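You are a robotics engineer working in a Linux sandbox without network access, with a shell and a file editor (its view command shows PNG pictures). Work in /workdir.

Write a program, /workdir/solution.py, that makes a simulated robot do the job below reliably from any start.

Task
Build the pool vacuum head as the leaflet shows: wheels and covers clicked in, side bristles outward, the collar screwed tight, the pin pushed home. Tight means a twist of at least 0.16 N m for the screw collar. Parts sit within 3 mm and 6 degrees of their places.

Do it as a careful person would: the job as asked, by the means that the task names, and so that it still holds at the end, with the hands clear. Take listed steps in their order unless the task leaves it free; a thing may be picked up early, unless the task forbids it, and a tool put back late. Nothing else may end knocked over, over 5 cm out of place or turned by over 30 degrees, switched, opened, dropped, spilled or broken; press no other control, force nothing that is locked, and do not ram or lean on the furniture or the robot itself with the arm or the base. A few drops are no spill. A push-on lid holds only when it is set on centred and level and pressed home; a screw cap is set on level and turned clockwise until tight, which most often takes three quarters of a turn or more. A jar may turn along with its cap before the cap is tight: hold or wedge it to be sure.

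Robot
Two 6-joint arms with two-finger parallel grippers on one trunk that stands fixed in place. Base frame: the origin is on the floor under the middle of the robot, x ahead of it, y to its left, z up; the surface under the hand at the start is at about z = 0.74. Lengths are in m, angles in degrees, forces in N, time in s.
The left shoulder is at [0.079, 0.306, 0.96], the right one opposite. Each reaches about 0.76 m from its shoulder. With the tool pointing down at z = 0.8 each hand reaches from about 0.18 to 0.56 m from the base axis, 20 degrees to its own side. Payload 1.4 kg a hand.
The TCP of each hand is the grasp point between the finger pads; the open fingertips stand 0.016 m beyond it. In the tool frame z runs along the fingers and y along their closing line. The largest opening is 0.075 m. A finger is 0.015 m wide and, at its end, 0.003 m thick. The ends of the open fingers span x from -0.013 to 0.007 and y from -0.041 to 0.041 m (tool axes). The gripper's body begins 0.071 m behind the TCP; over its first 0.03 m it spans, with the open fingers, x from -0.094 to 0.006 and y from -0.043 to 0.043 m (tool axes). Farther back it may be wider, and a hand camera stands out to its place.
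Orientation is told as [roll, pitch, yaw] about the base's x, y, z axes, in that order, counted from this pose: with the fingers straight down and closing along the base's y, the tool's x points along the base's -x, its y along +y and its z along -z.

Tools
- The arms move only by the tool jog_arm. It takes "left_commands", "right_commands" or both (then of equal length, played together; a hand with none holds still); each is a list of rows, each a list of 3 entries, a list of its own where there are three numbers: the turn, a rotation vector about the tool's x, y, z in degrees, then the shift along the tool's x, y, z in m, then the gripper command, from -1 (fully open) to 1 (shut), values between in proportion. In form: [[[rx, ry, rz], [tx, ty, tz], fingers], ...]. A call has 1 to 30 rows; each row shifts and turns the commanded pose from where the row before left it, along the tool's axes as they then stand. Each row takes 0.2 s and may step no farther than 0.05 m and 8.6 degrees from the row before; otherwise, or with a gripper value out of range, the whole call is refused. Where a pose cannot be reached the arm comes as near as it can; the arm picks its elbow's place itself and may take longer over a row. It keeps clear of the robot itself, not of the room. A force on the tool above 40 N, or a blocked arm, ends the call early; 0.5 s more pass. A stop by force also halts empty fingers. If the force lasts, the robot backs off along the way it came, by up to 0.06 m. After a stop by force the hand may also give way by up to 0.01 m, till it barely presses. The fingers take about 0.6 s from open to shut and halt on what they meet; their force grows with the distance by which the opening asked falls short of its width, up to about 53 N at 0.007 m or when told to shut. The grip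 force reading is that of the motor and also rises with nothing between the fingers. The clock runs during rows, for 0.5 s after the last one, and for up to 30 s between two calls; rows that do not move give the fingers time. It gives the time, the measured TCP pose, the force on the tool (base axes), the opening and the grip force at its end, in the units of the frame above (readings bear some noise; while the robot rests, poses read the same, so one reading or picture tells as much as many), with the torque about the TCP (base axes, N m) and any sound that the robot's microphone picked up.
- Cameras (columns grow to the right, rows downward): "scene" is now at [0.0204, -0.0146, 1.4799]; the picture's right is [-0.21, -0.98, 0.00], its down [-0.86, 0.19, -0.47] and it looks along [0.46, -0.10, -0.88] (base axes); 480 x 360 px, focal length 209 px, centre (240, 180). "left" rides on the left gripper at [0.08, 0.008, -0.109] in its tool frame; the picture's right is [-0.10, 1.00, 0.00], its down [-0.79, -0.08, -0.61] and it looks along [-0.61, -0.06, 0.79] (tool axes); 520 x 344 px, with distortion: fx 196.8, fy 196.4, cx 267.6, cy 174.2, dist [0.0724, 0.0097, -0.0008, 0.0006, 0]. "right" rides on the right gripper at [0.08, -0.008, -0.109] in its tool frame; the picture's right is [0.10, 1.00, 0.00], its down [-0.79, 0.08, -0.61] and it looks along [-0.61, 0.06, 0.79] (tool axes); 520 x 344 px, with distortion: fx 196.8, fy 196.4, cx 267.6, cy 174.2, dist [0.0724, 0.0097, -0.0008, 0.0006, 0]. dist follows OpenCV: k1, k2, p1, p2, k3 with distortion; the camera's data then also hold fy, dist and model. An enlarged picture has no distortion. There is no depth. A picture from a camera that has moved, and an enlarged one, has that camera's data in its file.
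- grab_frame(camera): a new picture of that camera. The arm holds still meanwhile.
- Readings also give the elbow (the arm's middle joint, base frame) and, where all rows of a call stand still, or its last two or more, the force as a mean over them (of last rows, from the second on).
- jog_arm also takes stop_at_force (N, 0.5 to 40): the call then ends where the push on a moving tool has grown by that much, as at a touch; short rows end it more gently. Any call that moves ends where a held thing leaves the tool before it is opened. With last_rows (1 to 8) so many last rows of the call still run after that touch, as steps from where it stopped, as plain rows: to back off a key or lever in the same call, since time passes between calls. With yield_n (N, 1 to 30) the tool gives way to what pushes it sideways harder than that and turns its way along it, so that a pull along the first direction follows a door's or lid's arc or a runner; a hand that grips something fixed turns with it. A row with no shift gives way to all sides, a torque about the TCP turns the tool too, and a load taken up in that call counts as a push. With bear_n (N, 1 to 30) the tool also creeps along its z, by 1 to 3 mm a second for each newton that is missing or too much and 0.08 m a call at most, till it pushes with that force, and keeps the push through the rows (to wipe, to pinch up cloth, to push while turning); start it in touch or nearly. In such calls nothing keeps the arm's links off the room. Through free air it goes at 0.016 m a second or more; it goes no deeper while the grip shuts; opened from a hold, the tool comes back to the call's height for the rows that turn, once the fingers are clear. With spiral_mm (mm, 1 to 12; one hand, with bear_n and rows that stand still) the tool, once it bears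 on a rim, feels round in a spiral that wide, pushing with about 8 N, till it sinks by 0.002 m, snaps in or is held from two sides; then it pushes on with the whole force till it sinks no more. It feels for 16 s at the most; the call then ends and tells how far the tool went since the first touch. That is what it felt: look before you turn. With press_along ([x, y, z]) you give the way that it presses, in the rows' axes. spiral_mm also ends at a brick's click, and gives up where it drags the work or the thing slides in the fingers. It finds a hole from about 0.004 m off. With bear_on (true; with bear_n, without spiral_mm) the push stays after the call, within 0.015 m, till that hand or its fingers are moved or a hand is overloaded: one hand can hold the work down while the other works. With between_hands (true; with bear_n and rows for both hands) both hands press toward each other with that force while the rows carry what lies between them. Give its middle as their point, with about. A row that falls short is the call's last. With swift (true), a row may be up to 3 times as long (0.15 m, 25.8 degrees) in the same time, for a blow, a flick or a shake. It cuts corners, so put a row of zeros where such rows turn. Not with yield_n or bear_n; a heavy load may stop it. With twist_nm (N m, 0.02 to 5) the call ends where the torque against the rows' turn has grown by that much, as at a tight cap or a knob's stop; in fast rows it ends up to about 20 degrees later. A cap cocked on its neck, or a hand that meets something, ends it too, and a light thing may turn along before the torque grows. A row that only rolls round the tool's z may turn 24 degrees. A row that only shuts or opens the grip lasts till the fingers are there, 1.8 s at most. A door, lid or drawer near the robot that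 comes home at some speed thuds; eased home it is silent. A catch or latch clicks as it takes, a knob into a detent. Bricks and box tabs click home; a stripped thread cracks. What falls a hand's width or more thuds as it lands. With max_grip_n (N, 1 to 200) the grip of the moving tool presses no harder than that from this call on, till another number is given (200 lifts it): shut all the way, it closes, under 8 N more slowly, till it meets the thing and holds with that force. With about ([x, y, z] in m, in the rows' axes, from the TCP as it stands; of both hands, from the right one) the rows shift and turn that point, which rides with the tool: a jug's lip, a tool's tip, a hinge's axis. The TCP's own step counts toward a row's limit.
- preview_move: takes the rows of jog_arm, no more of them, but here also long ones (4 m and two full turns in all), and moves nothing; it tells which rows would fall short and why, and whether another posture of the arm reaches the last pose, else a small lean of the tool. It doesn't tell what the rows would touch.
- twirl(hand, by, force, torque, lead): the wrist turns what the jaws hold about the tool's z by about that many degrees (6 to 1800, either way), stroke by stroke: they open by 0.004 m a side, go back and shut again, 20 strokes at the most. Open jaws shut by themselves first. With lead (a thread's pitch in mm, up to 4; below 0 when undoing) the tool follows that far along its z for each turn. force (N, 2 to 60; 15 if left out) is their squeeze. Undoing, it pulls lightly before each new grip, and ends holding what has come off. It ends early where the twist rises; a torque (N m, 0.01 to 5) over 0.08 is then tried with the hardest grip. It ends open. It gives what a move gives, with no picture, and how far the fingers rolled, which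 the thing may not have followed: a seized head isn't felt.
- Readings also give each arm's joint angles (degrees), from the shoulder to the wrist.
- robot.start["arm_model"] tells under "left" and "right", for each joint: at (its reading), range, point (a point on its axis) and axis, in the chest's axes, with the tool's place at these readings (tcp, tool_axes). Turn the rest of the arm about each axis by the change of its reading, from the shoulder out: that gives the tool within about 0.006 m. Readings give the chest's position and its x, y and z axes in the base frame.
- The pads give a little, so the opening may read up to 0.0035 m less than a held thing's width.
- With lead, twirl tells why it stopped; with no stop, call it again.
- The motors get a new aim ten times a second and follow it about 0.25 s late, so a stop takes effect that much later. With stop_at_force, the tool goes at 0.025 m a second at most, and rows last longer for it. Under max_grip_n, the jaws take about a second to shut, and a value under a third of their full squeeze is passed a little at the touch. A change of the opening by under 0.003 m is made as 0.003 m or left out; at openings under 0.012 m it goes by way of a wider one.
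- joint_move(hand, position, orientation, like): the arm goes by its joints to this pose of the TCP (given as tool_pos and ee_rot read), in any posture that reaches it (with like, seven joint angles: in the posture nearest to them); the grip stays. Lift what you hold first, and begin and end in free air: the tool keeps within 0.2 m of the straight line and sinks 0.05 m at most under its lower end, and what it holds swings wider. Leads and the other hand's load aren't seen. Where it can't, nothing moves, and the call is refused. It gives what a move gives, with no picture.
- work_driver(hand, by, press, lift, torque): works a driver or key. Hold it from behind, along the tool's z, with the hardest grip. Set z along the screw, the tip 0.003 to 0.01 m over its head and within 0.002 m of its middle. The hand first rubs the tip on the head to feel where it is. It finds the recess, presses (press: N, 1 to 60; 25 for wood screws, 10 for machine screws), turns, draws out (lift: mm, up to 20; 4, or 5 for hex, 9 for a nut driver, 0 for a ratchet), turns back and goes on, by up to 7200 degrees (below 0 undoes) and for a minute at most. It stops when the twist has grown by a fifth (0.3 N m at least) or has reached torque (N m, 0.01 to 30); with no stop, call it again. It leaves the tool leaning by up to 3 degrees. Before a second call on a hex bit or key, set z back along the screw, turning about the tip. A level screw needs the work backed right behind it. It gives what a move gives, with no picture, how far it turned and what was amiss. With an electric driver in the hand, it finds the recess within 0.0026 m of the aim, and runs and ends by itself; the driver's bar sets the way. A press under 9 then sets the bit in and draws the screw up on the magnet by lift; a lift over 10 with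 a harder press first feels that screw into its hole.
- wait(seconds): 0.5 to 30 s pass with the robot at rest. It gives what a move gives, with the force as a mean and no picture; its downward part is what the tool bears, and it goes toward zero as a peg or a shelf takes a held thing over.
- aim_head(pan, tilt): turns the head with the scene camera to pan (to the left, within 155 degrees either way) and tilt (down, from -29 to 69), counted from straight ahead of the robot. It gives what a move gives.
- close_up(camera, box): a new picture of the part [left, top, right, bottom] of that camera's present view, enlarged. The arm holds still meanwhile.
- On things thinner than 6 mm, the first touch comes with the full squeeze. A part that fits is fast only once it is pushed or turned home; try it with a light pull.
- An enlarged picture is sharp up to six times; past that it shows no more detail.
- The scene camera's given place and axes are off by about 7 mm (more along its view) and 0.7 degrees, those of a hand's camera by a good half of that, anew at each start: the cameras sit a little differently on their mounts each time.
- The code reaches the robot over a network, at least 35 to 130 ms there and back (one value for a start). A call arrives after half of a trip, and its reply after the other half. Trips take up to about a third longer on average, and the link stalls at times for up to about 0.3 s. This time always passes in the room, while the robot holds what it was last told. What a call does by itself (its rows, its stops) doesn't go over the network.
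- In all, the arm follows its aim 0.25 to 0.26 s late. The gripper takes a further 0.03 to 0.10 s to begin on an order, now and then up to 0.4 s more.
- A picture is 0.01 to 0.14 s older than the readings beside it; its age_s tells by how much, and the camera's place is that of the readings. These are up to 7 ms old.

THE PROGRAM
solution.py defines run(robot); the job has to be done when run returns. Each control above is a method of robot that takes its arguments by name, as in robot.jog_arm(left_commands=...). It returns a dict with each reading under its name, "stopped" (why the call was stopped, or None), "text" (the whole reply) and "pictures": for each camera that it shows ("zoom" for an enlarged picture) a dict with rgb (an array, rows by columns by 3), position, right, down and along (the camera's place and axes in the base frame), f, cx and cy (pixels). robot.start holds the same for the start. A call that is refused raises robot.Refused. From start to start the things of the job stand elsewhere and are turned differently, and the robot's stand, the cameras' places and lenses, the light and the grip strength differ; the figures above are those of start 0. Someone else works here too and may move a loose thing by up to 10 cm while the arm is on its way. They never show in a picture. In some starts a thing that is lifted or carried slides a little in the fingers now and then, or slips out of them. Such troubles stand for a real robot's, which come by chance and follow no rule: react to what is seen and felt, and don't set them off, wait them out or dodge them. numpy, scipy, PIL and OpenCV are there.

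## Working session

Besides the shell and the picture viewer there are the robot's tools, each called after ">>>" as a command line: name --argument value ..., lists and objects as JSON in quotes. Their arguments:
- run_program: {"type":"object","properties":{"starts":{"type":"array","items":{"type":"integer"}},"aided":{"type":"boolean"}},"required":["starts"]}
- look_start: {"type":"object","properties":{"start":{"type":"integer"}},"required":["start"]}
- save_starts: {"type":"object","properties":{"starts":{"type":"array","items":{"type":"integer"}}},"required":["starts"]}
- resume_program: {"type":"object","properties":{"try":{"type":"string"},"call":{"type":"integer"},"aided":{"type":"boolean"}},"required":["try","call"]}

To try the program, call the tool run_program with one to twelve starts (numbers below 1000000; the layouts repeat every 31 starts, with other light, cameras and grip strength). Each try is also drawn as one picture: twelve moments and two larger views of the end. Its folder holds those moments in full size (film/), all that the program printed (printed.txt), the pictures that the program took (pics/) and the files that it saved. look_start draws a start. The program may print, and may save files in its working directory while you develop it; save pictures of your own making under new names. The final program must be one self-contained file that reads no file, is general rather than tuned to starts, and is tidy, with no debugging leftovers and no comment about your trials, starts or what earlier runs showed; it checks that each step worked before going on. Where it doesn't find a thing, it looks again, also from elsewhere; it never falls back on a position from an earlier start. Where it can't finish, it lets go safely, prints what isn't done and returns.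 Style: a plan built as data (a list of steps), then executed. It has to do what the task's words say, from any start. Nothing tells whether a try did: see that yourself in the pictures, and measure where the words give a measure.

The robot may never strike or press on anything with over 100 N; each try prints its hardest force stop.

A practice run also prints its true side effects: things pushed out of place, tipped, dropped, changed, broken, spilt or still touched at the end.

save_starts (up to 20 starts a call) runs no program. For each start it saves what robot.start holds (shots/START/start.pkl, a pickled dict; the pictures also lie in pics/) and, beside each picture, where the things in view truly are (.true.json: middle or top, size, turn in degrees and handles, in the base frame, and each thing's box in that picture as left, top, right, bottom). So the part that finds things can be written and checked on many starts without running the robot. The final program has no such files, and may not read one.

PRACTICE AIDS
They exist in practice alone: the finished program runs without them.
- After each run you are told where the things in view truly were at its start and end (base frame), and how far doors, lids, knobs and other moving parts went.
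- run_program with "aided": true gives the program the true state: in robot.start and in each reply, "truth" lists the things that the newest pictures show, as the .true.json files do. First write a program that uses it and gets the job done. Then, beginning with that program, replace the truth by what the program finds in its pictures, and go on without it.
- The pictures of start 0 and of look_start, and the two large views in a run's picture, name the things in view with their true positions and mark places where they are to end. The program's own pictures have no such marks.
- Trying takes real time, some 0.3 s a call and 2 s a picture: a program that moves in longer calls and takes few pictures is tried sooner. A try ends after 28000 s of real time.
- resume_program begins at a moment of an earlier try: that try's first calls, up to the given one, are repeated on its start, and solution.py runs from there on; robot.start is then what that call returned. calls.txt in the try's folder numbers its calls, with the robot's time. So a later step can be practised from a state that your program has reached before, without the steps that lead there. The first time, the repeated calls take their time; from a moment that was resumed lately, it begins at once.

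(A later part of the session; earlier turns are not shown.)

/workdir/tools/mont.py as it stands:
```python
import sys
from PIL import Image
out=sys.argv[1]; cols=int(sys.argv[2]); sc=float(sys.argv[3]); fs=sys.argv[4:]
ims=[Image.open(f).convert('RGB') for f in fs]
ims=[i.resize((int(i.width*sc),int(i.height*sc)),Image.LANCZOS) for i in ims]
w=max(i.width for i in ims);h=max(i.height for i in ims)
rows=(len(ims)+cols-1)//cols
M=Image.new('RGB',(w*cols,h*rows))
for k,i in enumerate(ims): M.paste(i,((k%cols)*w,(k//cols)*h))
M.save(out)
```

>>> run_program --starts '[186,189,190,191,194,196,198,200,202,204,205,187]'

```text
start 186: the program ran to its end; ended at 2100 s after 1202 calls; force stops 0; side effects: vac rack was pushed out of place; picture: runs/027_start186/film.png
truly, at the start (base frame, m): vacuum head deck middle [0.346, -0.141, 0.771], turned -90.0 degrees; ballast weight middle [0.545, 0.374, 0.748], turned 38.0 degrees; ballast weight middle [0.346, 0.299, 0.748], turned -3.0 degrees; ballast weight middle [0.477, 0.248, 0.748], turned -17.0 degrees; ballast weight middle [0.377, 0.389, 0.748], turned -115.0 degrees; side brush middle [0.387, -0.488, 0.752], turned -52.0 degrees; side brush middle [0.546, -0.484, 0.752], turned -46.0 degrees; slip ring middle [0.488, 0.009, 0.756], turned -107.0 degrees; hose swivel middle [0.563, 0.091, 0.769], turned 89.0 degrees; pole fork middle [0.5, -0.336, 0.802], turned -109.0 degrees; fork pin middle [0.572, -0.408, 0.748], turned 64.0 degrees; vacuum wheel middle [0.205, 0.05, 0.76], turned 114.0 degrees; weight cover middle [0.432, -0.62, 0.748], turned 76.0 degrees; vacuum wheel middle [0.465, 0.351, 0.76], turned -73.0 degrees; weight cover middle [0.231, -0.479, 0.748], turned 1.0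 degrees; vacuum wheel middle [0.632, 0.242, 0.76], turned -27.0 degrees
truly, at the end (base frame, m): vacuum head deck middle [0.335, -0.143, 0.771], turned -94.0 degrees; ballast weight middle [0.376, -0.068, 0.764], turned -94.0 degrees; ballast weight middle [0.304, -0.064, 0.764], turned -94.0 degrees; ballast weight middle [0.295, -0.217, 0.764], turned 86.0 degrees; side brush middle [0.347, 0.033, 0.768], turned 86.0 degrees; side brush middle [0.324, -0.318, 0.768], turned -94.0 degrees; slip ring middle [0.335, -0.143, 0.792], turned -152.0 degrees; hose swivel middle [0.335, -0.143, 0.824], turned 55.0 degrees; pole fork middle [0.389, -0.146, 0.818], turned -94.0 degrees; fork pin middle [0.388, -0.154, 0.79], turned -94.0 degrees; vacuum wheel middle [0.308, -0.007, 0.761], turned 86.0 degrees; weight cover middle [0.376, -0.068, 0.769], turned -94.0 degrees; vacuum wheel middle [0.29, -0.274, 0.761], turned -93.0 degrees; weight cover middle [0.366, -0.222, 0.769], turned -94.0 degrees; vacuum wheel middle [0.38, -0.012, 0.761], turned -93.0 degrees; weight cover middle [0.294, -0.217, 0.769], turned 86.0 degrees

start 189: the program ran to its end; ended at 2382 s after 1505 calls; force stops 0; side effects: none; picture: runs/027_start189/film.png
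truly, at the start (base frame, m): vacuum head deck middle [0.381, 0.035, 0.771], turned -90.0 degrees; ballast weight middle [0.612, 0.455, 0.748], turned -56.0 degrees; ballast weight middle [0.283, 0.392, 0.748], turned 46.0 degrees; ballast weight middle [0.587, 0.577, 0.748], turned 31.0 degrees; ballast weight middle [0.52, 0.521, 0.748], turned -13.0 degrees; side brush middle [0.426, -0.47, 0.752], turned 44.0 degrees; side brush middle [0.608, -0.202, 0.752], turned -143.0 degrees; slip ring middle [0.536, 0.155, 0.756], turned -90.0 degrees; hose swivel middle [0.577, 0.245, 0.769], turned -162.0 degrees; pole fork middle [0.535, -0.174, 0.802], turned -91.0 degrees; fork pin middle [0.414, -0.314, 0.748], turned 102.0 degrees; vacuum wheel middle [0.479, 0.245, 0.76], turned 33.0 degrees; weight cover middle [0.35, -0.263, 0.748], turned -122.0 degrees; vacuum wheel middle [0.356, 0.48, 0.76], turned 118.0 degrees; weight cover middle [0.297, -0.408, 0.748], turned -85.0 degrees; vacuum wheel middle [0.634, 0.344, 0.76], turned 45.0 degrees
truly, at the end (base frame, m): vacuum head deck middle [0.375, 0.041, 0.771], turned -90.0 degrees; ballast weight middle [0.41, 0.118, 0.764], turned -89.0 degrees; ballast weight middle [0.338, 0.117, 0.764], turned -90.0 degrees; ballast weight middle [0.411, -0.036, 0.764], turned -89.0 degrees; ballast weight middle [0.339, -0.037, 0.764], turned -89.0 degrees; side brush middle [0.373, 0.216, 0.768], turned 91.0 degrees; side brush middle [0.376, -0.135, 0.768], turned -90.0 degrees; slip ring middle [0.374, 0.04, 0.792], turned -179.0 degrees; hose swivel middle [0.375, 0.041, 0.824], turned 93.0 degrees; pole fork middle [0.429, 0.041, 0.818], turned 90.0 degrees; fork pin middle [0.429, 0.033, 0.79], turned -90.0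 degrees; vacuum wheel middle [0.338, 0.174, 0.761], turned 90.0 degrees; weight cover middle [0.41, 0.118, 0.769], turned -90.0 degrees; vacuum wheel middle [0.412, -0.093, 0.761], turned 91.0 degrees; weight cover middle [0.338, 0.117, 0.769], turned 91.0 degrees; vacuum wheel middle [0.409, 0.175, 0.761], turned 90.0 degrees

start 190: the program ran to its end; ended at 2445 s after 1488 calls; force stops 0; side effects: none; picture: runs/027_start190/film.png
truly, at the start (base frame, m): vacuum head deck middle [0.452, -0.035, 0.771], turned -90.0 degrees; ballast weight middle [0.399, 0.461, 0.748], turned -92.0 degrees; ballast weight middle [0.33, 0.288, 0.748], turned -152.0 degrees; ballast weight middle [0.324, 0.167, 0.748], turned -18.0 degrees; ballast weight middle [0.351, 0.38, 0.748], turned 21.0 degrees; side brush middle [0.68, -0.354, 0.752], turned -11.0 degrees; side brush middle [0.482, -0.381, 0.752], turned 147.0 degrees; slip ring middle [0.606, 0.099, 0.756], turned -108.0 degrees; hose swivel middle [0.628, 0.007, 0.769], turned -58.0 degrees; pole fork middle [0.585, -0.216, 0.802], turned -61.0 degrees; fork pin middle [0.549, -0.292, 0.748], turned 163.0 degrees; vacuum wheel middle [0.507, 0.339, 0.76], turned -141.0 degrees; weight cover middle [0.436, -0.462, 0.748], turned -88.0 degrees; vacuum wheel middle [0.581, 0.36, 0.76], turned 54.0 degrees; weight cover middle [0.545, -0.457, 0.748], turned 39.0 degrees; vacuum wheel middle [0.674, 0.283, 0.76], turned 51.0 degrees
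truly, at the end (base frame, m): vacuum head deck middle [0.448, -0.028, 0.771], turned -91.0 degrees; ballast weight middle [0.411, -0.104, 0.764], turned 89.0 degrees; ballast weight middle [0.485, 0.049, 0.764], turned 89.0 degrees; ballast weight middle [0.483, -0.105, 0.764], turned -91.0 degrees; ballast weight middle [0.413, 0.049, 0.764], turned -91.0 degrees; side brush middle [0.45, 0.147, 0.768], turned 89.0 degrees; side brush middle [0.446, -0.204, 0.768], turned -91.0 degrees; slip ring middle [0.32, 0.189, 0.742], turned -48.0 degrees; hose swivel middle [0.628, 0.007, 0.769], turned -58.0 degrees; pole fork middle [0.585, -0.216, 0.802], turned -61.0 degrees; fork pin middle [0.549, -0.292, 0.748], turned 163.0 degrees; vacuum wheel middle [0.411, -0.162, 0.761], turned -90.0 degrees; weight cover middle [0.485, 0.048, 0.769], turned 89.0 degrees; vacuum wheel middle [0.483, -0.163, 0.761], turned 90.0 degrees; weight cover middle [0.411, -0.105, 0.769], turned 89.0 degrees; vacuum wheel middle [0.414, 0.106, 0.761], turned 89.0 degrees
FAILED fit the ring Lost('no ring is in sight')

start 191: the program ran to its end; ended at 1311 s after 715 calls; force stops 0; side effects: vac rack was pushed out of place; picture: runs/027_start191/film.png
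truly, at the start (base frame, m): vacuum head deck middle [0.416, 0.071, 0.771], turned -90.0 degrees; ballast weight middle [0.299, 0.422, 0.748], turned 138.0 degrees; ballast weight middle [0.473, 0.628, 0.748], turned 95.0 degrees; ballast weight middle [0.488, 0.481, 0.748], turned 33.0 degrees; ballast weight middle [0.715, 0.474, 0.748], turned -168.0 degrees; side brush middle [0.624, -0.153, 0.752], turned 94.0 degrees; side brush middle [0.585, -0.379, 0.752], turned -2.0 degrees; slip ring middle [0.591, 0.232, 0.756], turned -97.0 degrees; hose swivel middle [0.536, 0.13, 0.769], turned -115.0 degrees; pole fork middle [0.56, -0.114, 0.802], turned -94.0 degrees; fork pin middle [0.378, -0.409, 0.748], turned 118.0 degrees; vacuum wheel middle [0.278, 0.516, 0.76], turned -53.0 degrees; weight cover middle [0.415, -0.349, 0.748], turned 15.0 degrees; vacuum wheel middle [0.584, 0.468, 0.76], turned 143.0 degrees; weight cover middle [0.493, -0.203, 0.748], turned -38.0 degrees; vacuum wheel middle [0.515, 0.557, 0.76], turned 119.0 degrees
truly, at the end (base frame, m): vacuum head deck middle [0.347, 0.061, 0.771], turned -70.0 degrees; ballast weight middle [0.339, -0.024, 0.764], turned 110.0 degrees; ballast weight middle [0.288, 0.121, 0.764], turned -70.0 degrees; ballast weight middle [0.407, 0.001, 0.764], turned -70.0 degrees; ballast weight middle [0.243, 0.19, 0.772], turned -132.0 degrees; side brush middle [0.624, -0.153, 0.752], turned 94.0 degrees; side brush middle [0.585, -0.379, 0.752], turned -2.0 degrees; slip ring middle [0.591, 0.232, 0.756], turned -97.0 degrees; hose swivel middle [0.536, 0.13, 0.769], turned -115.0 degrees; pole fork middle [0.56, -0.114, 0.802], turned -94.0 degrees; fork pin middle [0.378, -0.409, 0.748], turned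 118.0 degrees; vacuum wheel middle [0.427, -0.053, 0.761], turned -70.0 degrees; weight cover middle [0.415, -0.349, 0.748], turned 15.0 degrees; vacuum wheel middle [0.268, 0.174, 0.761], turned 109.0 degrees; weight cover middle [0.493, -0.203, 0.748], turned -38.0 degrees; vacuum wheel middle [0.336, 0.199, 0.761], turned 110.0 degrees
FAILED fit the weight no. 4 Trouble('the weight is out of reach')

start 194: the program ran to its end; ended at 2287 s after 1400 calls; force stops 0; side effects: none; picture: runs/027_start194/film.png
truly, at the start (base frame, m): vacuum head deck middle [0.416, 0.0, 0.771], turned -90.0 degrees; ballast weight middle [0.331, 0.54, 0.748], turned 53.0 degrees; ballast weight middle [0.714, 0.326, 0.748], turned 0.0 degrees; ballast weight middle [0.591, 0.376, 0.748], turned 160.0 degrees; ballast weight middle [0.532, 0.501, 0.748], turned 172.0 degrees; side brush middle [0.513, -0.444, 0.752], turned 178.0 degrees; side brush middle [0.392, -0.309, 0.752], turned -64.0 degrees; slip ring middle [0.577, 0.137, 0.756], turned -108.0 degrees; hose swivel middle [0.581, 0.024, 0.769], turned -61.0 degrees; pole fork middle [0.562, -0.195, 0.802], turned -83.0 degrees; vacuum wheel middle [0.484, 0.389, 0.76], turned -96.0 degrees; weight cover middle [0.307, -0.208, 0.748], turned -68.0 degrees; vacuum wheel middle [0.362, 0.45, 0.76], turned -121.0 degrees; weight cover middle [0.617, -0.298, 0.748], turned 102.0 degrees; vacuum wheel middle [0.632, 0.248, 0.76], turned -153.0 degrees; weight cover middle [0.472, -0.289, 0.748], turned -52.0 degrees
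truly, at the end (base frame, m): vacuum head deck middle [0.412, 0.003, 0.771], turned -90.0 degrees; ballast weight middle [0.376, -0.073, 0.764], turned -90.0 degrees; ballast weight middle [0.448, 0.08, 0.764], turned -90.0 degrees; ballast weight middle [0.448, -0.074, 0.764], turned 90.0 degrees; ballast weight middle [0.376, 0.081, 0.764], turned 90.0 degrees; side brush middle [0.412, -0.172, 0.768], turned -90.0 degrees; side brush middle [0.413, 0.179, 0.768], turned 90.0 degrees; hose swivel middle [0.412, 0.003, 0.824], turned -136.0 degrees; pole fork middle [0.466, 0.004, 0.818], turned -90.0 degrees; fork pin middle [0.467, -0.005, 0.79], turned -91.0 degrees; vacuum wheel middle [0.448, -0.131, 0.761], turned -90.0 degrees; weight cover middle [0.377, 0.081, 0.769], turned -90.0 degrees; vacuum wheel middle [0.376, -0.13, 0.761], turned -89.0 degrees; weight cover middle [0.448, -0.074, 0.769], turned -90.0 degrees; vacuum wheel middle [0.377, 0.138, 0.761], turned -90.0 degrees; weight cover middle [0.449, 0.08, 0.769], turned 90.0 degrees

start 196: the program ran to its end; ended at 2543 s after 1537 calls; force stops 0; side effects: none; picture: runs/027_start196/film.png
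truly, at the start (base frame, m): vacuum head deck middle [0.416, -0.141, 0.771], turned -90.0 degrees; ballast weight middle [0.443, 0.351, 0.748], turned 84.0 degrees; ballast weight middle [0.281, 0.244, 0.748], turned 122.0 degrees; ballast weight middle [0.626, 0.325, 0.748], turned -78.0 degrees; ballast weight middle [0.376, 0.32, 0.748], turned -33.0 degrees; side brush middle [0.409, -0.471, 0.752], turned -131.0 degrees; side brush middle [0.556, -0.584, 0.752], turned 59.0 degrees; slip ring middle [0.571, -0.021, 0.756], turned -90.0 degrees; hose swivel middle [0.513, -0.068, 0.769], turned -96.0 degrees; pole fork middle [0.541, -0.323, 0.802], turned -81.0 degrees; fork pin middle [0.47, -0.527, 0.748], turned -9.0 degrees; vacuum wheel middle [0.328, 0.177, 0.76], turned -112.0 degrees; weight cover middle [0.486, -0.41, 0.748], turned -109.0 degrees; vacuum wheel middle [0.661, 0.194, 0.76], turned 112.0 degrees; weight cover middle [0.748, -0.511, 0.748], turned -43.0 degrees; vacuum wheel middle [0.636, 0.121, 0.76], turned -137.0 degrees
truly, at the end (base frame, m): vacuum head deck middle [0.41, -0.139, 0.771], turned -90.0 degrees; ballast weight middle [0.374, -0.217, 0.764], turned -89.0 degrees; ballast weight middle [0.446, -0.216, 0.764], turned 91.0 degrees; ballast weight middle [0.445, -0.062, 0.764], turned -90.0 degrees; ballast weight middle [0.373, -0.063, 0.764], turned -89.0 degrees; side brush middle [0.408, 0.036, 0.768], turned 90.0 degrees; side brush middle [0.41, -0.315, 0.768], turned -90.0 degrees; slip ring middle [0.409, -0.14, 0.792], turned -158.0 degrees; hose swivel middle [0.41, -0.14, 0.824], turned -95.0 degrees; pole fork middle [0.464, -0.139, 0.818], turned -90.0 degrees; fork pin middle [0.464, -0.147, 0.79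], turned -90.0 degrees; vacuum wheel middle [0.373, -0.005, 0.761], turned -90.0 degrees; weight cover middle [0.445, -0.062, 0.769], turned -90.0 degrees; vacuum wheel middle [0.374, -0.274, 0.761], turned 91.0 degrees; weight cover middle [0.446, -0.216, 0.769], turned 91.0 degrees; vacuum wheel middle [0.446, -0.273, 0.761], turned 91.0 degrees

start 198: the program ran to its end; ended at 2813 s after 1552 calls; force stops 0; side effects: none; picture: runs/027_start198/film.png
truly, at the start (base frame, m): vacuum head deck middle [0.381, -0.106, 0.771], turned -90.0 degrees; ballast weight middle [0.249, 0.294, 0.748], turned -131.0 degrees; ballast weight middle [0.453, 0.349, 0.748], turned -105.0 degrees; ballast weight middle [0.608, 0.13, 0.748], turned -118.0 degrees; ballast weight middle [0.493, 0.444, 0.748], turned 121.0 degrees; side brush middle [0.575, -0.491, 0.752], turned 176.0 degrees; side brush middle [0.455, -0.481, 0.752], turned -5.0 degrees; slip ring middle [0.556, 0.045, 0.756], turned -101.0 degrees; hose swivel middle [0.525, -0.07, 0.769], turned -95.0 degrees; pole fork middle [0.5, -0.294, 0.802], turned -105.0 degrees; fork pin middle [0.268, -0.376, 0.748], turned 165.0 degrees; vacuum wheel middle [0.262, 0.19, 0.76], turned 138.0 degrees; weight cover middle [0.43, -0.41, 0.748], turned 40.0 degrees; vacuum wheel middle [0.611, 0.246, 0.76], turned -143.0 degrees; weight cover middle [0.261, -0.502, 0.748], turned 105.0 degrees; vacuum wheel middle [0.412, 0.223, 0.757], turned -81.0 degrees
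truly, at the end (base frame, m): vacuum head deck middle [0.377, -0.091, 0.771], turned -89.0 degrees; ballast weight middle [0.34, -0.015, 0.764], turned 91.0 degrees; ballast weight middle [0.414, -0.168, 0.764], turned 91.0 degrees; ballast weight middle [0.342, -0.168, 0.764], turned 91.0 degrees; side brush middle [0.38, -0.267, 0.768], turned -89.0 degrees; side brush middle [0.374, 0.084, 0.768], turned 91.0 degrees; slip ring middle [0.377, -0.091, 0.792], turned -162.0 degrees; hose swivel middle [0.377, -0.092, 0.824], turned -77.0 degrees; pole fork middle [0.431, -0.09, 0.818], turned -89.0 degrees; fork pin middle [0.444, -0.133, 0.764], turned -89.0 degrees; vacuum wheel middle [0.415, -0.224, 0.761], turned -88.0 degrees; weight cover middle [0.414, -0.167, 0.769], turned 91.0 degrees; vacuum wheel middle [0.339, 0.042, 0.761], turned -89.0 degrees; weight cover middle [0.412, -0.013, 0.769], turned -89.0 degrees; vacuum wheel middle [0.41, 0.044, 0.761], turned -89.0 degrees; weight cover middle [0.34, -0.015, 0.769], turned 91.0 degrees
FAILED fit the pin Trouble('the pin is out of reach')

start 200: the program ran to its end; ended at 2474 s after 1532 calls; force stops 0; side effects: none; picture: runs/027_start200/film.png
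truly, at the start (base frame, m): vacuum head deck middle [0.381, -0.106, 0.771], turned -90.0 degrees; ballast weight middle [0.359, 0.477, 0.748], turned 44.0 degrees; ballast weight middle [0.35, 0.347, 0.748], turned 8.0 degrees; ballast weight middle [0.281, 0.289, 0.748], turned -36.0 degrees; ballast weight middle [0.622, 0.327, 0.748], turned -76.0 degrees; side brush middle [0.467, -0.399, 0.752], turned -139.0 degrees; side brush middle [0.305, -0.545, 0.752], turned 62.0 degrees; slip ring middle [0.539, 0.016, 0.756], turned -61.0 degrees; hose swivel middle [0.574, 0.113, 0.769], turned 155.0 degrees; pole fork middle [0.544, -0.307, 0.802], turned -123.0 degrees; fork pin middle [0.461, -0.519, 0.748], turned 155.0 degrees; vacuum wheel middle [0.251, 0.217, 0.76], turned 3.0 degrees; weight cover middle [0.294, -0.366, 0.748], turned -115.0 degrees; vacuum wheel middle [0.506, 0.274, 0.76], turned -39.0 degrees; weight cover middle [0.439, -0.629, 0.748], turned -28.0 degrees; vacuum wheel middle [0.493, 0.097, 0.76], turned 59.0 degrees
truly, at the end (base frame, m): vacuum head deck middle [0.372, -0.104, 0.771], turned -91.0 degrees; ballast weight middle [0.335, -0.18, 0.764], turned -91.0 degrees; ballast weight middle [0.407, -0.182, 0.764], turned -91.0 degrees; ballast weight middle [0.338, -0.027, 0.764], turned -91.0 degrees; ballast weight middle [0.41, -0.028, 0.764], turned 89.0 degrees; side brush middle [0.37, -0.28, 0.768], turned -91.0 degrees; side brush middle [0.376, 0.071, 0.768], turned 89.0 degrees; slip ring middle [0.373, -0.104, 0.792], turned 179.0 degrees; hose swivel middle [0.372, -0.104, 0.824], turned 153.0 degrees; pole fork middle [0.427, -0.105, 0.818], turned -91.0 degrees; fork pin middle [0.426, -0.113, 0.79], turned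 -91.0 degrees; vacuum wheel middle [0.334, -0.238, 0.761], turned -90.0 degrees; weight cover middle [0.41, -0.028, 0.769], turned -91.0 degrees; vacuum wheel middle [0.339, 0.03, 0.761], turned -91.0 degrees; weight cover middle [0.335, -0.181, 0.769], turned 89.0 degrees; vacuum wheel middle [0.406, -0.239, 0.761], turned 90.0 degrees

start 202: the program ran to its end; ended at 2264 s after 1389 calls; force stops 0; side effects: none; picture: runs/027_start202/film.png
truly, at the start (base frame, m): vacuum head deck middle [0.381, 0.106, 0.771], turned -90.0 degrees; ballast weight middle [0.548, 0.512, 0.748], turned -25.0 degrees; ballast weight middle [0.365, 0.644, 0.748], turned 86.0 degrees; ballast weight middle [0.362, 0.481, 0.748], turned 2.0 degrees; ballast weight middle [0.584, 0.338, 0.748], turned 40.0 degrees; side brush middle [0.602, -0.203, 0.752], turned -39.0 degrees; side brush middle [0.578, -0.37, 0.752], turned 136.0 degrees; slip ring middle [0.536, 0.226, 0.756], turned -90.0 degrees; hose swivel middle [0.499, 0.149, 0.769], turned -92.0 degrees; pole fork middle [0.556, -0.092, 0.802], turned -103.0 degrees; fork pin middle [0.686, -0.23, 0.748], turned 131.0 degrees; vacuum wheel middle [0.467, 0.439, 0.76], turned 97.0 degrees; weight cover middle [0.453, -0.213, 0.748], turned 174.0 degrees; vacuum wheel middle [0.604, 0.582, 0.76], turned 154.0 degrees; weight cover middle [0.313, -0.171, 0.748], turned 142.0 degrees; vacuum wheel middle [0.247, 0.501, 0.76], turned -51.0 degrees
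truly, at the end (base frame, m): vacuum head deck middle [0.374, 0.112, 0.771], turned -90.0 degrees; ballast weight middle [0.338, 0.189, 0.764], turned -90.0 degrees; ballast weight middle [0.41, 0.036, 0.764], turned -90.0 degrees; ballast weight middle [0.338, 0.035, 0.764], turned -90.0 degrees; ballast weight middle [0.41, 0.19, 0.764], turned -90.0 degrees; side brush middle [0.374, -0.064, 0.768], turned -90.0 degrees; side brush middle [0.374, 0.288, 0.768], turned 90.0 degrees; hose swivel middle [0.375, 0.112, 0.824], turned -108.0 degrees; pole fork middle [0.428, 0.113, 0.818], turned -90.0 degrees; fork pin middle [0.429, 0.104, 0.79], turned -91.0 degrees; vacuum wheel middle [0.338, -0.021, 0.761], turned 90.0 degrees; weight cover middle [0.338, 0.189, 0.769], turned -90.0 degrees; vacuum wheel middle [0.338, 0.246, 0.761], turned 90.0 degrees; weight cover middle [0.41, 0.189, 0.769], turned 90.0 degrees; vacuum wheel middle [0.41, -0.022, 0.761], turned -90.0 degrees; weight cover middle [0.41, 0.035, 0.769], turned 90.0 degrees

start 204: the program ran to its end; ended at 2142 s after 1354 calls; force stops 0; side effects: none; picture: runs/027_start204/film.png
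truly, at the start (base frame, m): vacuum head deck middle [0.381, 0.035, 0.771], turned -90.0 degrees; ballast weight middle [0.249, 0.349, 0.748], turned -132.0 degrees; ballast weight middle [0.629, 0.345, 0.748], turned -169.0 degrees; ballast weight middle [0.54, 0.555, 0.748], turned -158.0 degrees; ballast weight middle [0.369, 0.507, 0.748], turned -128.0 degrees; side brush middle [0.368, -0.34, 0.752], turned -111.0 degrees; side brush middle [0.334, -0.421, 0.752], turned 27.0 degrees; slip ring middle [0.53, 0.183, 0.756], turned -101.0 degrees; hose swivel middle [0.583, 0.268, 0.769], turned 122.0 degrees; pole fork middle [0.528, -0.144, 0.802], turned -67.0 degrees; fork pin middle [0.262, -0.205, 0.748], turned -116.0 degrees; vacuum wheel middle [0.342, 0.427, 0.76], turned 84.0 degrees; weight cover middle [0.573, -0.202, 0.748], turned -28.0 degrees; vacuum wheel middle [0.263, 0.235, 0.76], turned -122.0 degrees; weight cover middle [0.271, -0.315, 0.748], turned -99.0 degrees; vacuum wheel middle [0.488, 0.252, 0.76], turned 127.0 degrees
truly, at the end (base frame, m): vacuum head deck middle [0.378, 0.039, 0.771], turned -89.0 degrees; ballast weight middle [0.341, 0.115, 0.764], turned 91.0 degrees; ballast weight middle [0.413, 0.116, 0.764], turned 91.0 degrees; ballast weight middle [0.415, -0.038, 0.764], turned 91.0 degrees; ballast weight middle [0.343, -0.039, 0.764], turned 91.0 degrees; side brush middle [0.38, -0.137, 0.768], turned -89.0 degrees; side brush middle [0.376, 0.214, 0.768], turned 90.0 degrees; slip ring middle [0.378, 0.039, 0.792], turned 123.0 degrees; hose swivel middle [0.378, 0.039, 0.824], turned 74.0 degrees; pole fork middle [0.432, 0.04, 0.818], turned -89.0 degrees; fork pin middle [0.432, 0.031, 0.79], turned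 -89.0 degrees; vacuum wheel middle [0.344, -0.096, 0.761], turned 91.0 degrees; weight cover middle [0.415, -0.038, 0.769], turned 91.0 degrees; vacuum wheel middle [0.413, 0.173, 0.761], turned -90.0 degrees; weight cover middle [0.343, -0.039, 0.769], turned -89.0 degrees; vacuum wheel middle [0.416, -0.095, 0.761], turned 92.0 degrees

start 205: the program ran to its end; ended at 2943 s after 1640 calls; force stops 0; side effects: none; picture: runs/027_start205/film.png
truly, at the start (base frame, m): vacuum head deck middle [0.452, -0.106, 0.771], turned -90.0 degrees; ballast weight middle [0.46, 0.229, 0.748], turned 8.0 degrees; ballast weight middle [0.423, 0.438, 0.748], turned -119.0 degrees; ballast weight middle [0.342, 0.308, 0.748], turned -12.0 degrees; ballast weight middle [0.511, 0.461, 0.748], turned -110.0 degrees; side brush middle [0.438, -0.505, 0.752], turned -91.0 degrees; slip ring middle [0.604, 0.029, 0.756], turned -93.0 degrees; hose swivel middle [0.655, -0.085, 0.769], turned -61.0 degrees; vacuum wheel middle [0.705, 0.214, 0.76], turned 162.0 degrees; weight cover middle [0.386, -0.388, 0.748], turned -136.0 degrees; vacuum wheel middle [0.606, 0.274, 0.76], turned -108.0 degrees; weight cover middle [0.343, -0.53, 0.748], turned -56.0 degrees; vacuum wheel middle [0.543, 0.373, 0.76], turned 36.0 degrees; weight cover middle [0.529, -0.398, 0.748], turned -49.0 degrees; vacuum wheel middle [0.324, 0.221, 0.76], turned 94.0 degrees; weight cover middle [0.57, -0.537, 0.748], turned -78.0 degrees
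truly, at the end (base frame, m): vacuum head deck middle [0.441, -0.107, 0.771], turned -91.0 degrees; ballast weight middle [0.477, -0.03, 0.764], turned -91.0 degrees; ballast weight middle [0.404, -0.184, 0.764], turned 90.0 degrees; ballast weight middle [0.405, -0.03, 0.764], turned -90.0 degrees; ballast weight middle [0.476, -0.185, 0.764], turned -90.0 degrees; side brush middle [0.443, 0.068, 0.768], turned 90.0 degrees; side brush middle [0.439, -0.283, 0.768], turned -91.0 degrees; slip ring middle [0.441, -0.107, 0.792], turned -147.0 degrees; hose swivel middle [0.441, -0.107, 0.824], turned 10.0 degrees; pole fork middle [0.495, -0.107, 0.818], turned 90.0 degrees; fork pin middle [0.496, -0.118, 0.789], turned -88.0 degrees; vacuum wheel middle [0.478, 0.026, 0.761], turned 89.0 degrees; weight cover middle [0.406, -0.03, 0.769], turned -90.0 degrees; vacuum wheel middle [0.476, -0.242, 0.761], turned -90.0 degrees; weight cover middle [0.478, -0.031, 0.769], turned 89.0 degrees; vacuum wheel middle [0.404, -0.241, 0.761], turned -90.0 degrees

start 187: the program ran to its end; ended at 2142 s after 1236 calls; force stops 0; side effects: none; picture: runs/027_start187/film.png
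truly, at the start (base frame, m): vacuum head deck middle [0.381, -0.106, 0.771], turned -90.0 degrees; ballast weight middle [0.278, 0.285, 0.748], turned -24.0 degrees; ballast weight middle [0.387, 0.45, 0.748], turned -81.0 degrees; ballast weight middle [0.335, 0.357, 0.748], turned -68.0 degrees; ballast weight middle [0.626, 0.396, 0.748], turned -109.0 degrees; side brush middle [0.3, -0.452, 0.752], turned -93.0 degrees; side brush middle [0.479, -0.367, 0.752], turned 149.0 degrees; slip ring middle [0.525, 0.025, 0.756], turned -108.0 degrees; hose swivel middle [0.549, -0.109, 0.769], turned -87.0 degrees; pole fork middle [0.561, -0.296, 0.802], turned -109.0 degrees; fork pin middle [0.569, -0.375, 0.748], turned 80.0 degrees; vacuum wheel middle [0.307, 0.095, 0.76], turned 167.0 degrees; weight cover middle [0.269, -0.364, 0.748], turned 57.0 degrees; vacuum wheel middle [0.254, 0.2, 0.76], turned 100.0 degrees; weight cover middle [0.264, -0.571, 0.748], turned 134.0 degrees; vacuum wheel middle [0.591, 0.152, 0.76], turned -34.0 degrees
truly, at the end (base frame, m): vacuum head deck middle [0.377, -0.105, 0.771], turned -95.0 degrees; ballast weight middle [0.347, -0.025, 0.764], turned -94.0 degrees; ballast weight middle [0.406, -0.184, 0.764], turned 85.0 degrees; ballast weight middle [0.335, -0.179, 0.764], turned -95.0 degrees; ballast weight middle [0.418, -0.031, 0.764], turned 86.0 degrees; side brush middle [0.39, 0.07, 0.768], turned 85.0 degrees; side brush middle [0.363, -0.28, 0.768], turned -94.0 degrees; slip ring middle [0.377, -0.105, 0.792], turned 160.0 degrees; hose swivel middle [0.377, -0.105, 0.824], turned -37.0 degrees; pole fork middle [0.431, -0.108, 0.818], turned -95.0 degrees; fork pin middle [0.429, -0.117, 0.79],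 turned -94.0 degrees; vacuum wheel middle [0.33, -0.235, 0.761], turned 86.0 degrees; weight cover middle [0.418, -0.031, 0.769], turned 86.0 degrees; vacuum wheel middle [0.423, 0.026, 0.761], turned 85.0 degrees; weight cover middle [0.335, -0.179, 0.769], turned -95.0 degrees; vacuum wheel middle [0.351, 0.032, 0.761], turned 85.0 degrees
```

```bash
cd /workdir; for r in 186 187 189 190 191 194 196 198 200 202 204 205; do echo == $r; awk '/STEP/{s=$4" "$7} /TROUBLE|IDENT|STOPPED| pull /{print $2, "["s"]", $3,$4,$5,$6,$7,$8,$9,$10,$11,$12,$13,$14}' runs/027_start$r/log.txt | sed -E 's/TROUBLE (Trouble|Lost|Halted)//; s/ +/ /g' | cut -c1-105 | grep -v "STOPPED.*twist\|STOPPED.*torque" | awk '{k=$2$3$4$5$6$7$8; if (k!=p) print; p=k}' | head -16; done
```

```text
== 186
1414 [17 collar] STOPPED stopped in row 7 (right hand): the held thing left the
1415 [17 collar] ('stopped in row 7 (right hand): the held thing left the
== 187
392 [2 wheel] ('the wheel is not where it was') 
1988 [20 pin] pull right [ 593.6 -367.2 747.2] [ 603.9 -368.5 769.1] [-69.5 8.7
== 189
1594 [14 brush] ('the brush does not go in') 
== 190
210 [1 wheel] ('the wheel is not where it was') 
422 [2 wheel] STOPPED stopped in row 6 (left hand): the arm was blocked; the
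996 [12 cover] ('something holds the hand back') 
1666 [15 ring] ('the ring does not go in') 
1693 [15 ring] ('the ring is not where it was') 
1813 [15 ring] ('the fingers did not shut on the ring as they should')
1821 [15 ring] ('the ring is not where it was') 
2043 [15 ring] ('no ring is in sight') 
== 191
472 [4 wheel] ('the fingers did not shut on the wheel as they should')
487 [4 wheel] ('the wheel is not where it was') 
851 [8 weight] ('the left forearm leant on something, up to 30 N') 
888 [8 weight] ('something holds the hand back') 
935 [8 weight] ('the weight is not where it was') 
1235 [8 weight] ('the weight is out of reach') 
== 194
201 [1 wheel] ('the wheel is not where it was') 
505 [4 wheel] ('something holds the hand back') 
1022 [8 weight] ('the weight does not go in') 
== 196
247 [1 wheel] ('the wheel is not where it was') 
310 [1 wheel] ('something holds the hand back') 
670 [4 wheel] ('left hand out of reach, approached as far as the arm
1020 [8 weight] ('something holds the hand back') 
1300 [12 cover] pull right [ 763.2 -509.7 748.1] [ 774.7 -513.1 763.9] [-67.1 20.
1350 [12 cover] pull right [ 758.6 -509.6 748.8] [ 778. -515.4 764.5] [-67.1 20.1
1403 [12 cover] pull right [ 746.1 -506.4 747.9] [ 773.7 -514.7 763.5] [-67. 20.2
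== 198
624 [1 wheel] ('the wheel has been moved') 
633 [1 wheel] ('the wheel is not where it was') 
2544 [20 pin] ('the pin is not in its seat') 
2557 [20 pin] ('the pin is not where it was') 
2731 [20 pin] ('the pin is out of reach') 
== 200
2230 [19 fork] ('the fork does not go in') 
== 202
314 [2 wheel] ('the fingers did not shut on the wheel as they should')
537 [4 wheel] ('the fingers did not shut on the wheel as they should')
584 [4 wheel] ('the wheel is not where it was') 
1446 [15 ring] ('the ring is not in its seat') 
2130 [20 pin] pull right [ 677.2 -220.1 747.4] [ 686.1 -218.9 767.8] [-69.4 -9.
== 204
708 [8 weight] ('something holds the hand back') 
== 205
525 [1 wheel] ('the fingers did not shut on the wheel as they should')
823 [3 wheel] ('the fingers did not shut on the wheel as they should')
910 [3 wheel] ('the wheel is not where it was') 
2740 [20 pin] pull right [ 642. -411.2 745.1] [ 650.6 -412.9 766.4] [-68.8 13.1
2781 [20 pin] pull right [ 562. -400.9 747.8] [ 572.1 -402.9 769.7] [-68.6 13.8
```

```bash
cd /workdir; ls; wc -l src/*.py; cat tools/lg.sh tools/ov.sh; ls runs | tail -20
```

```text
dev
pics
runs
shots
solution.py
src
start0
tmp
tools
   186 src/a_geometry.py
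   318 src/b_models.py
   343 src/c_vision.py
   351 src/d_arm.py
   268 src/e_bench.py
   292 src/f_plan.py
   584 src/g_job.py
   225 src/h_steps.py
  2567 total
#!/bin/bash
# lg.sh run from to [pattern to drop]
awk -v a=$2 -v b=$3 '$2>=a && $2<=b' runs/$1/log.txt | grep -vE "${4:- fit }" | sed -E 's/ +/ /g; s/\[ /[/g; s/\. /.0 /g' | cut -c1-150
#!/bin/bash
# ov.sh run t0 t1 stage-pattern sed-selection [cols] [scale]
python tools/mont.py tmp/m.png ${6:-3} ${7:-1} $(awk -v a=$2 -v b=$3 '$2>=a && $2<=b' runs/$1/log.txt | grep -E "fit [0-9]+ ($4)" | awk -v r=$1 '{printf "runs/%s/ov/%03d_%s_%s.jpg\n",r,$4,$5,$6}' | sed -n "$5")
026_start156
026_start157
026_start159
026_start161
026_start163
026_start166
026_start168
026_start170
027_start186
027_start187
027_start189
027_start190
027_start191
027_start194
027_start196
027_start198
027_start200
027_start202
027_start204
027_start205
```

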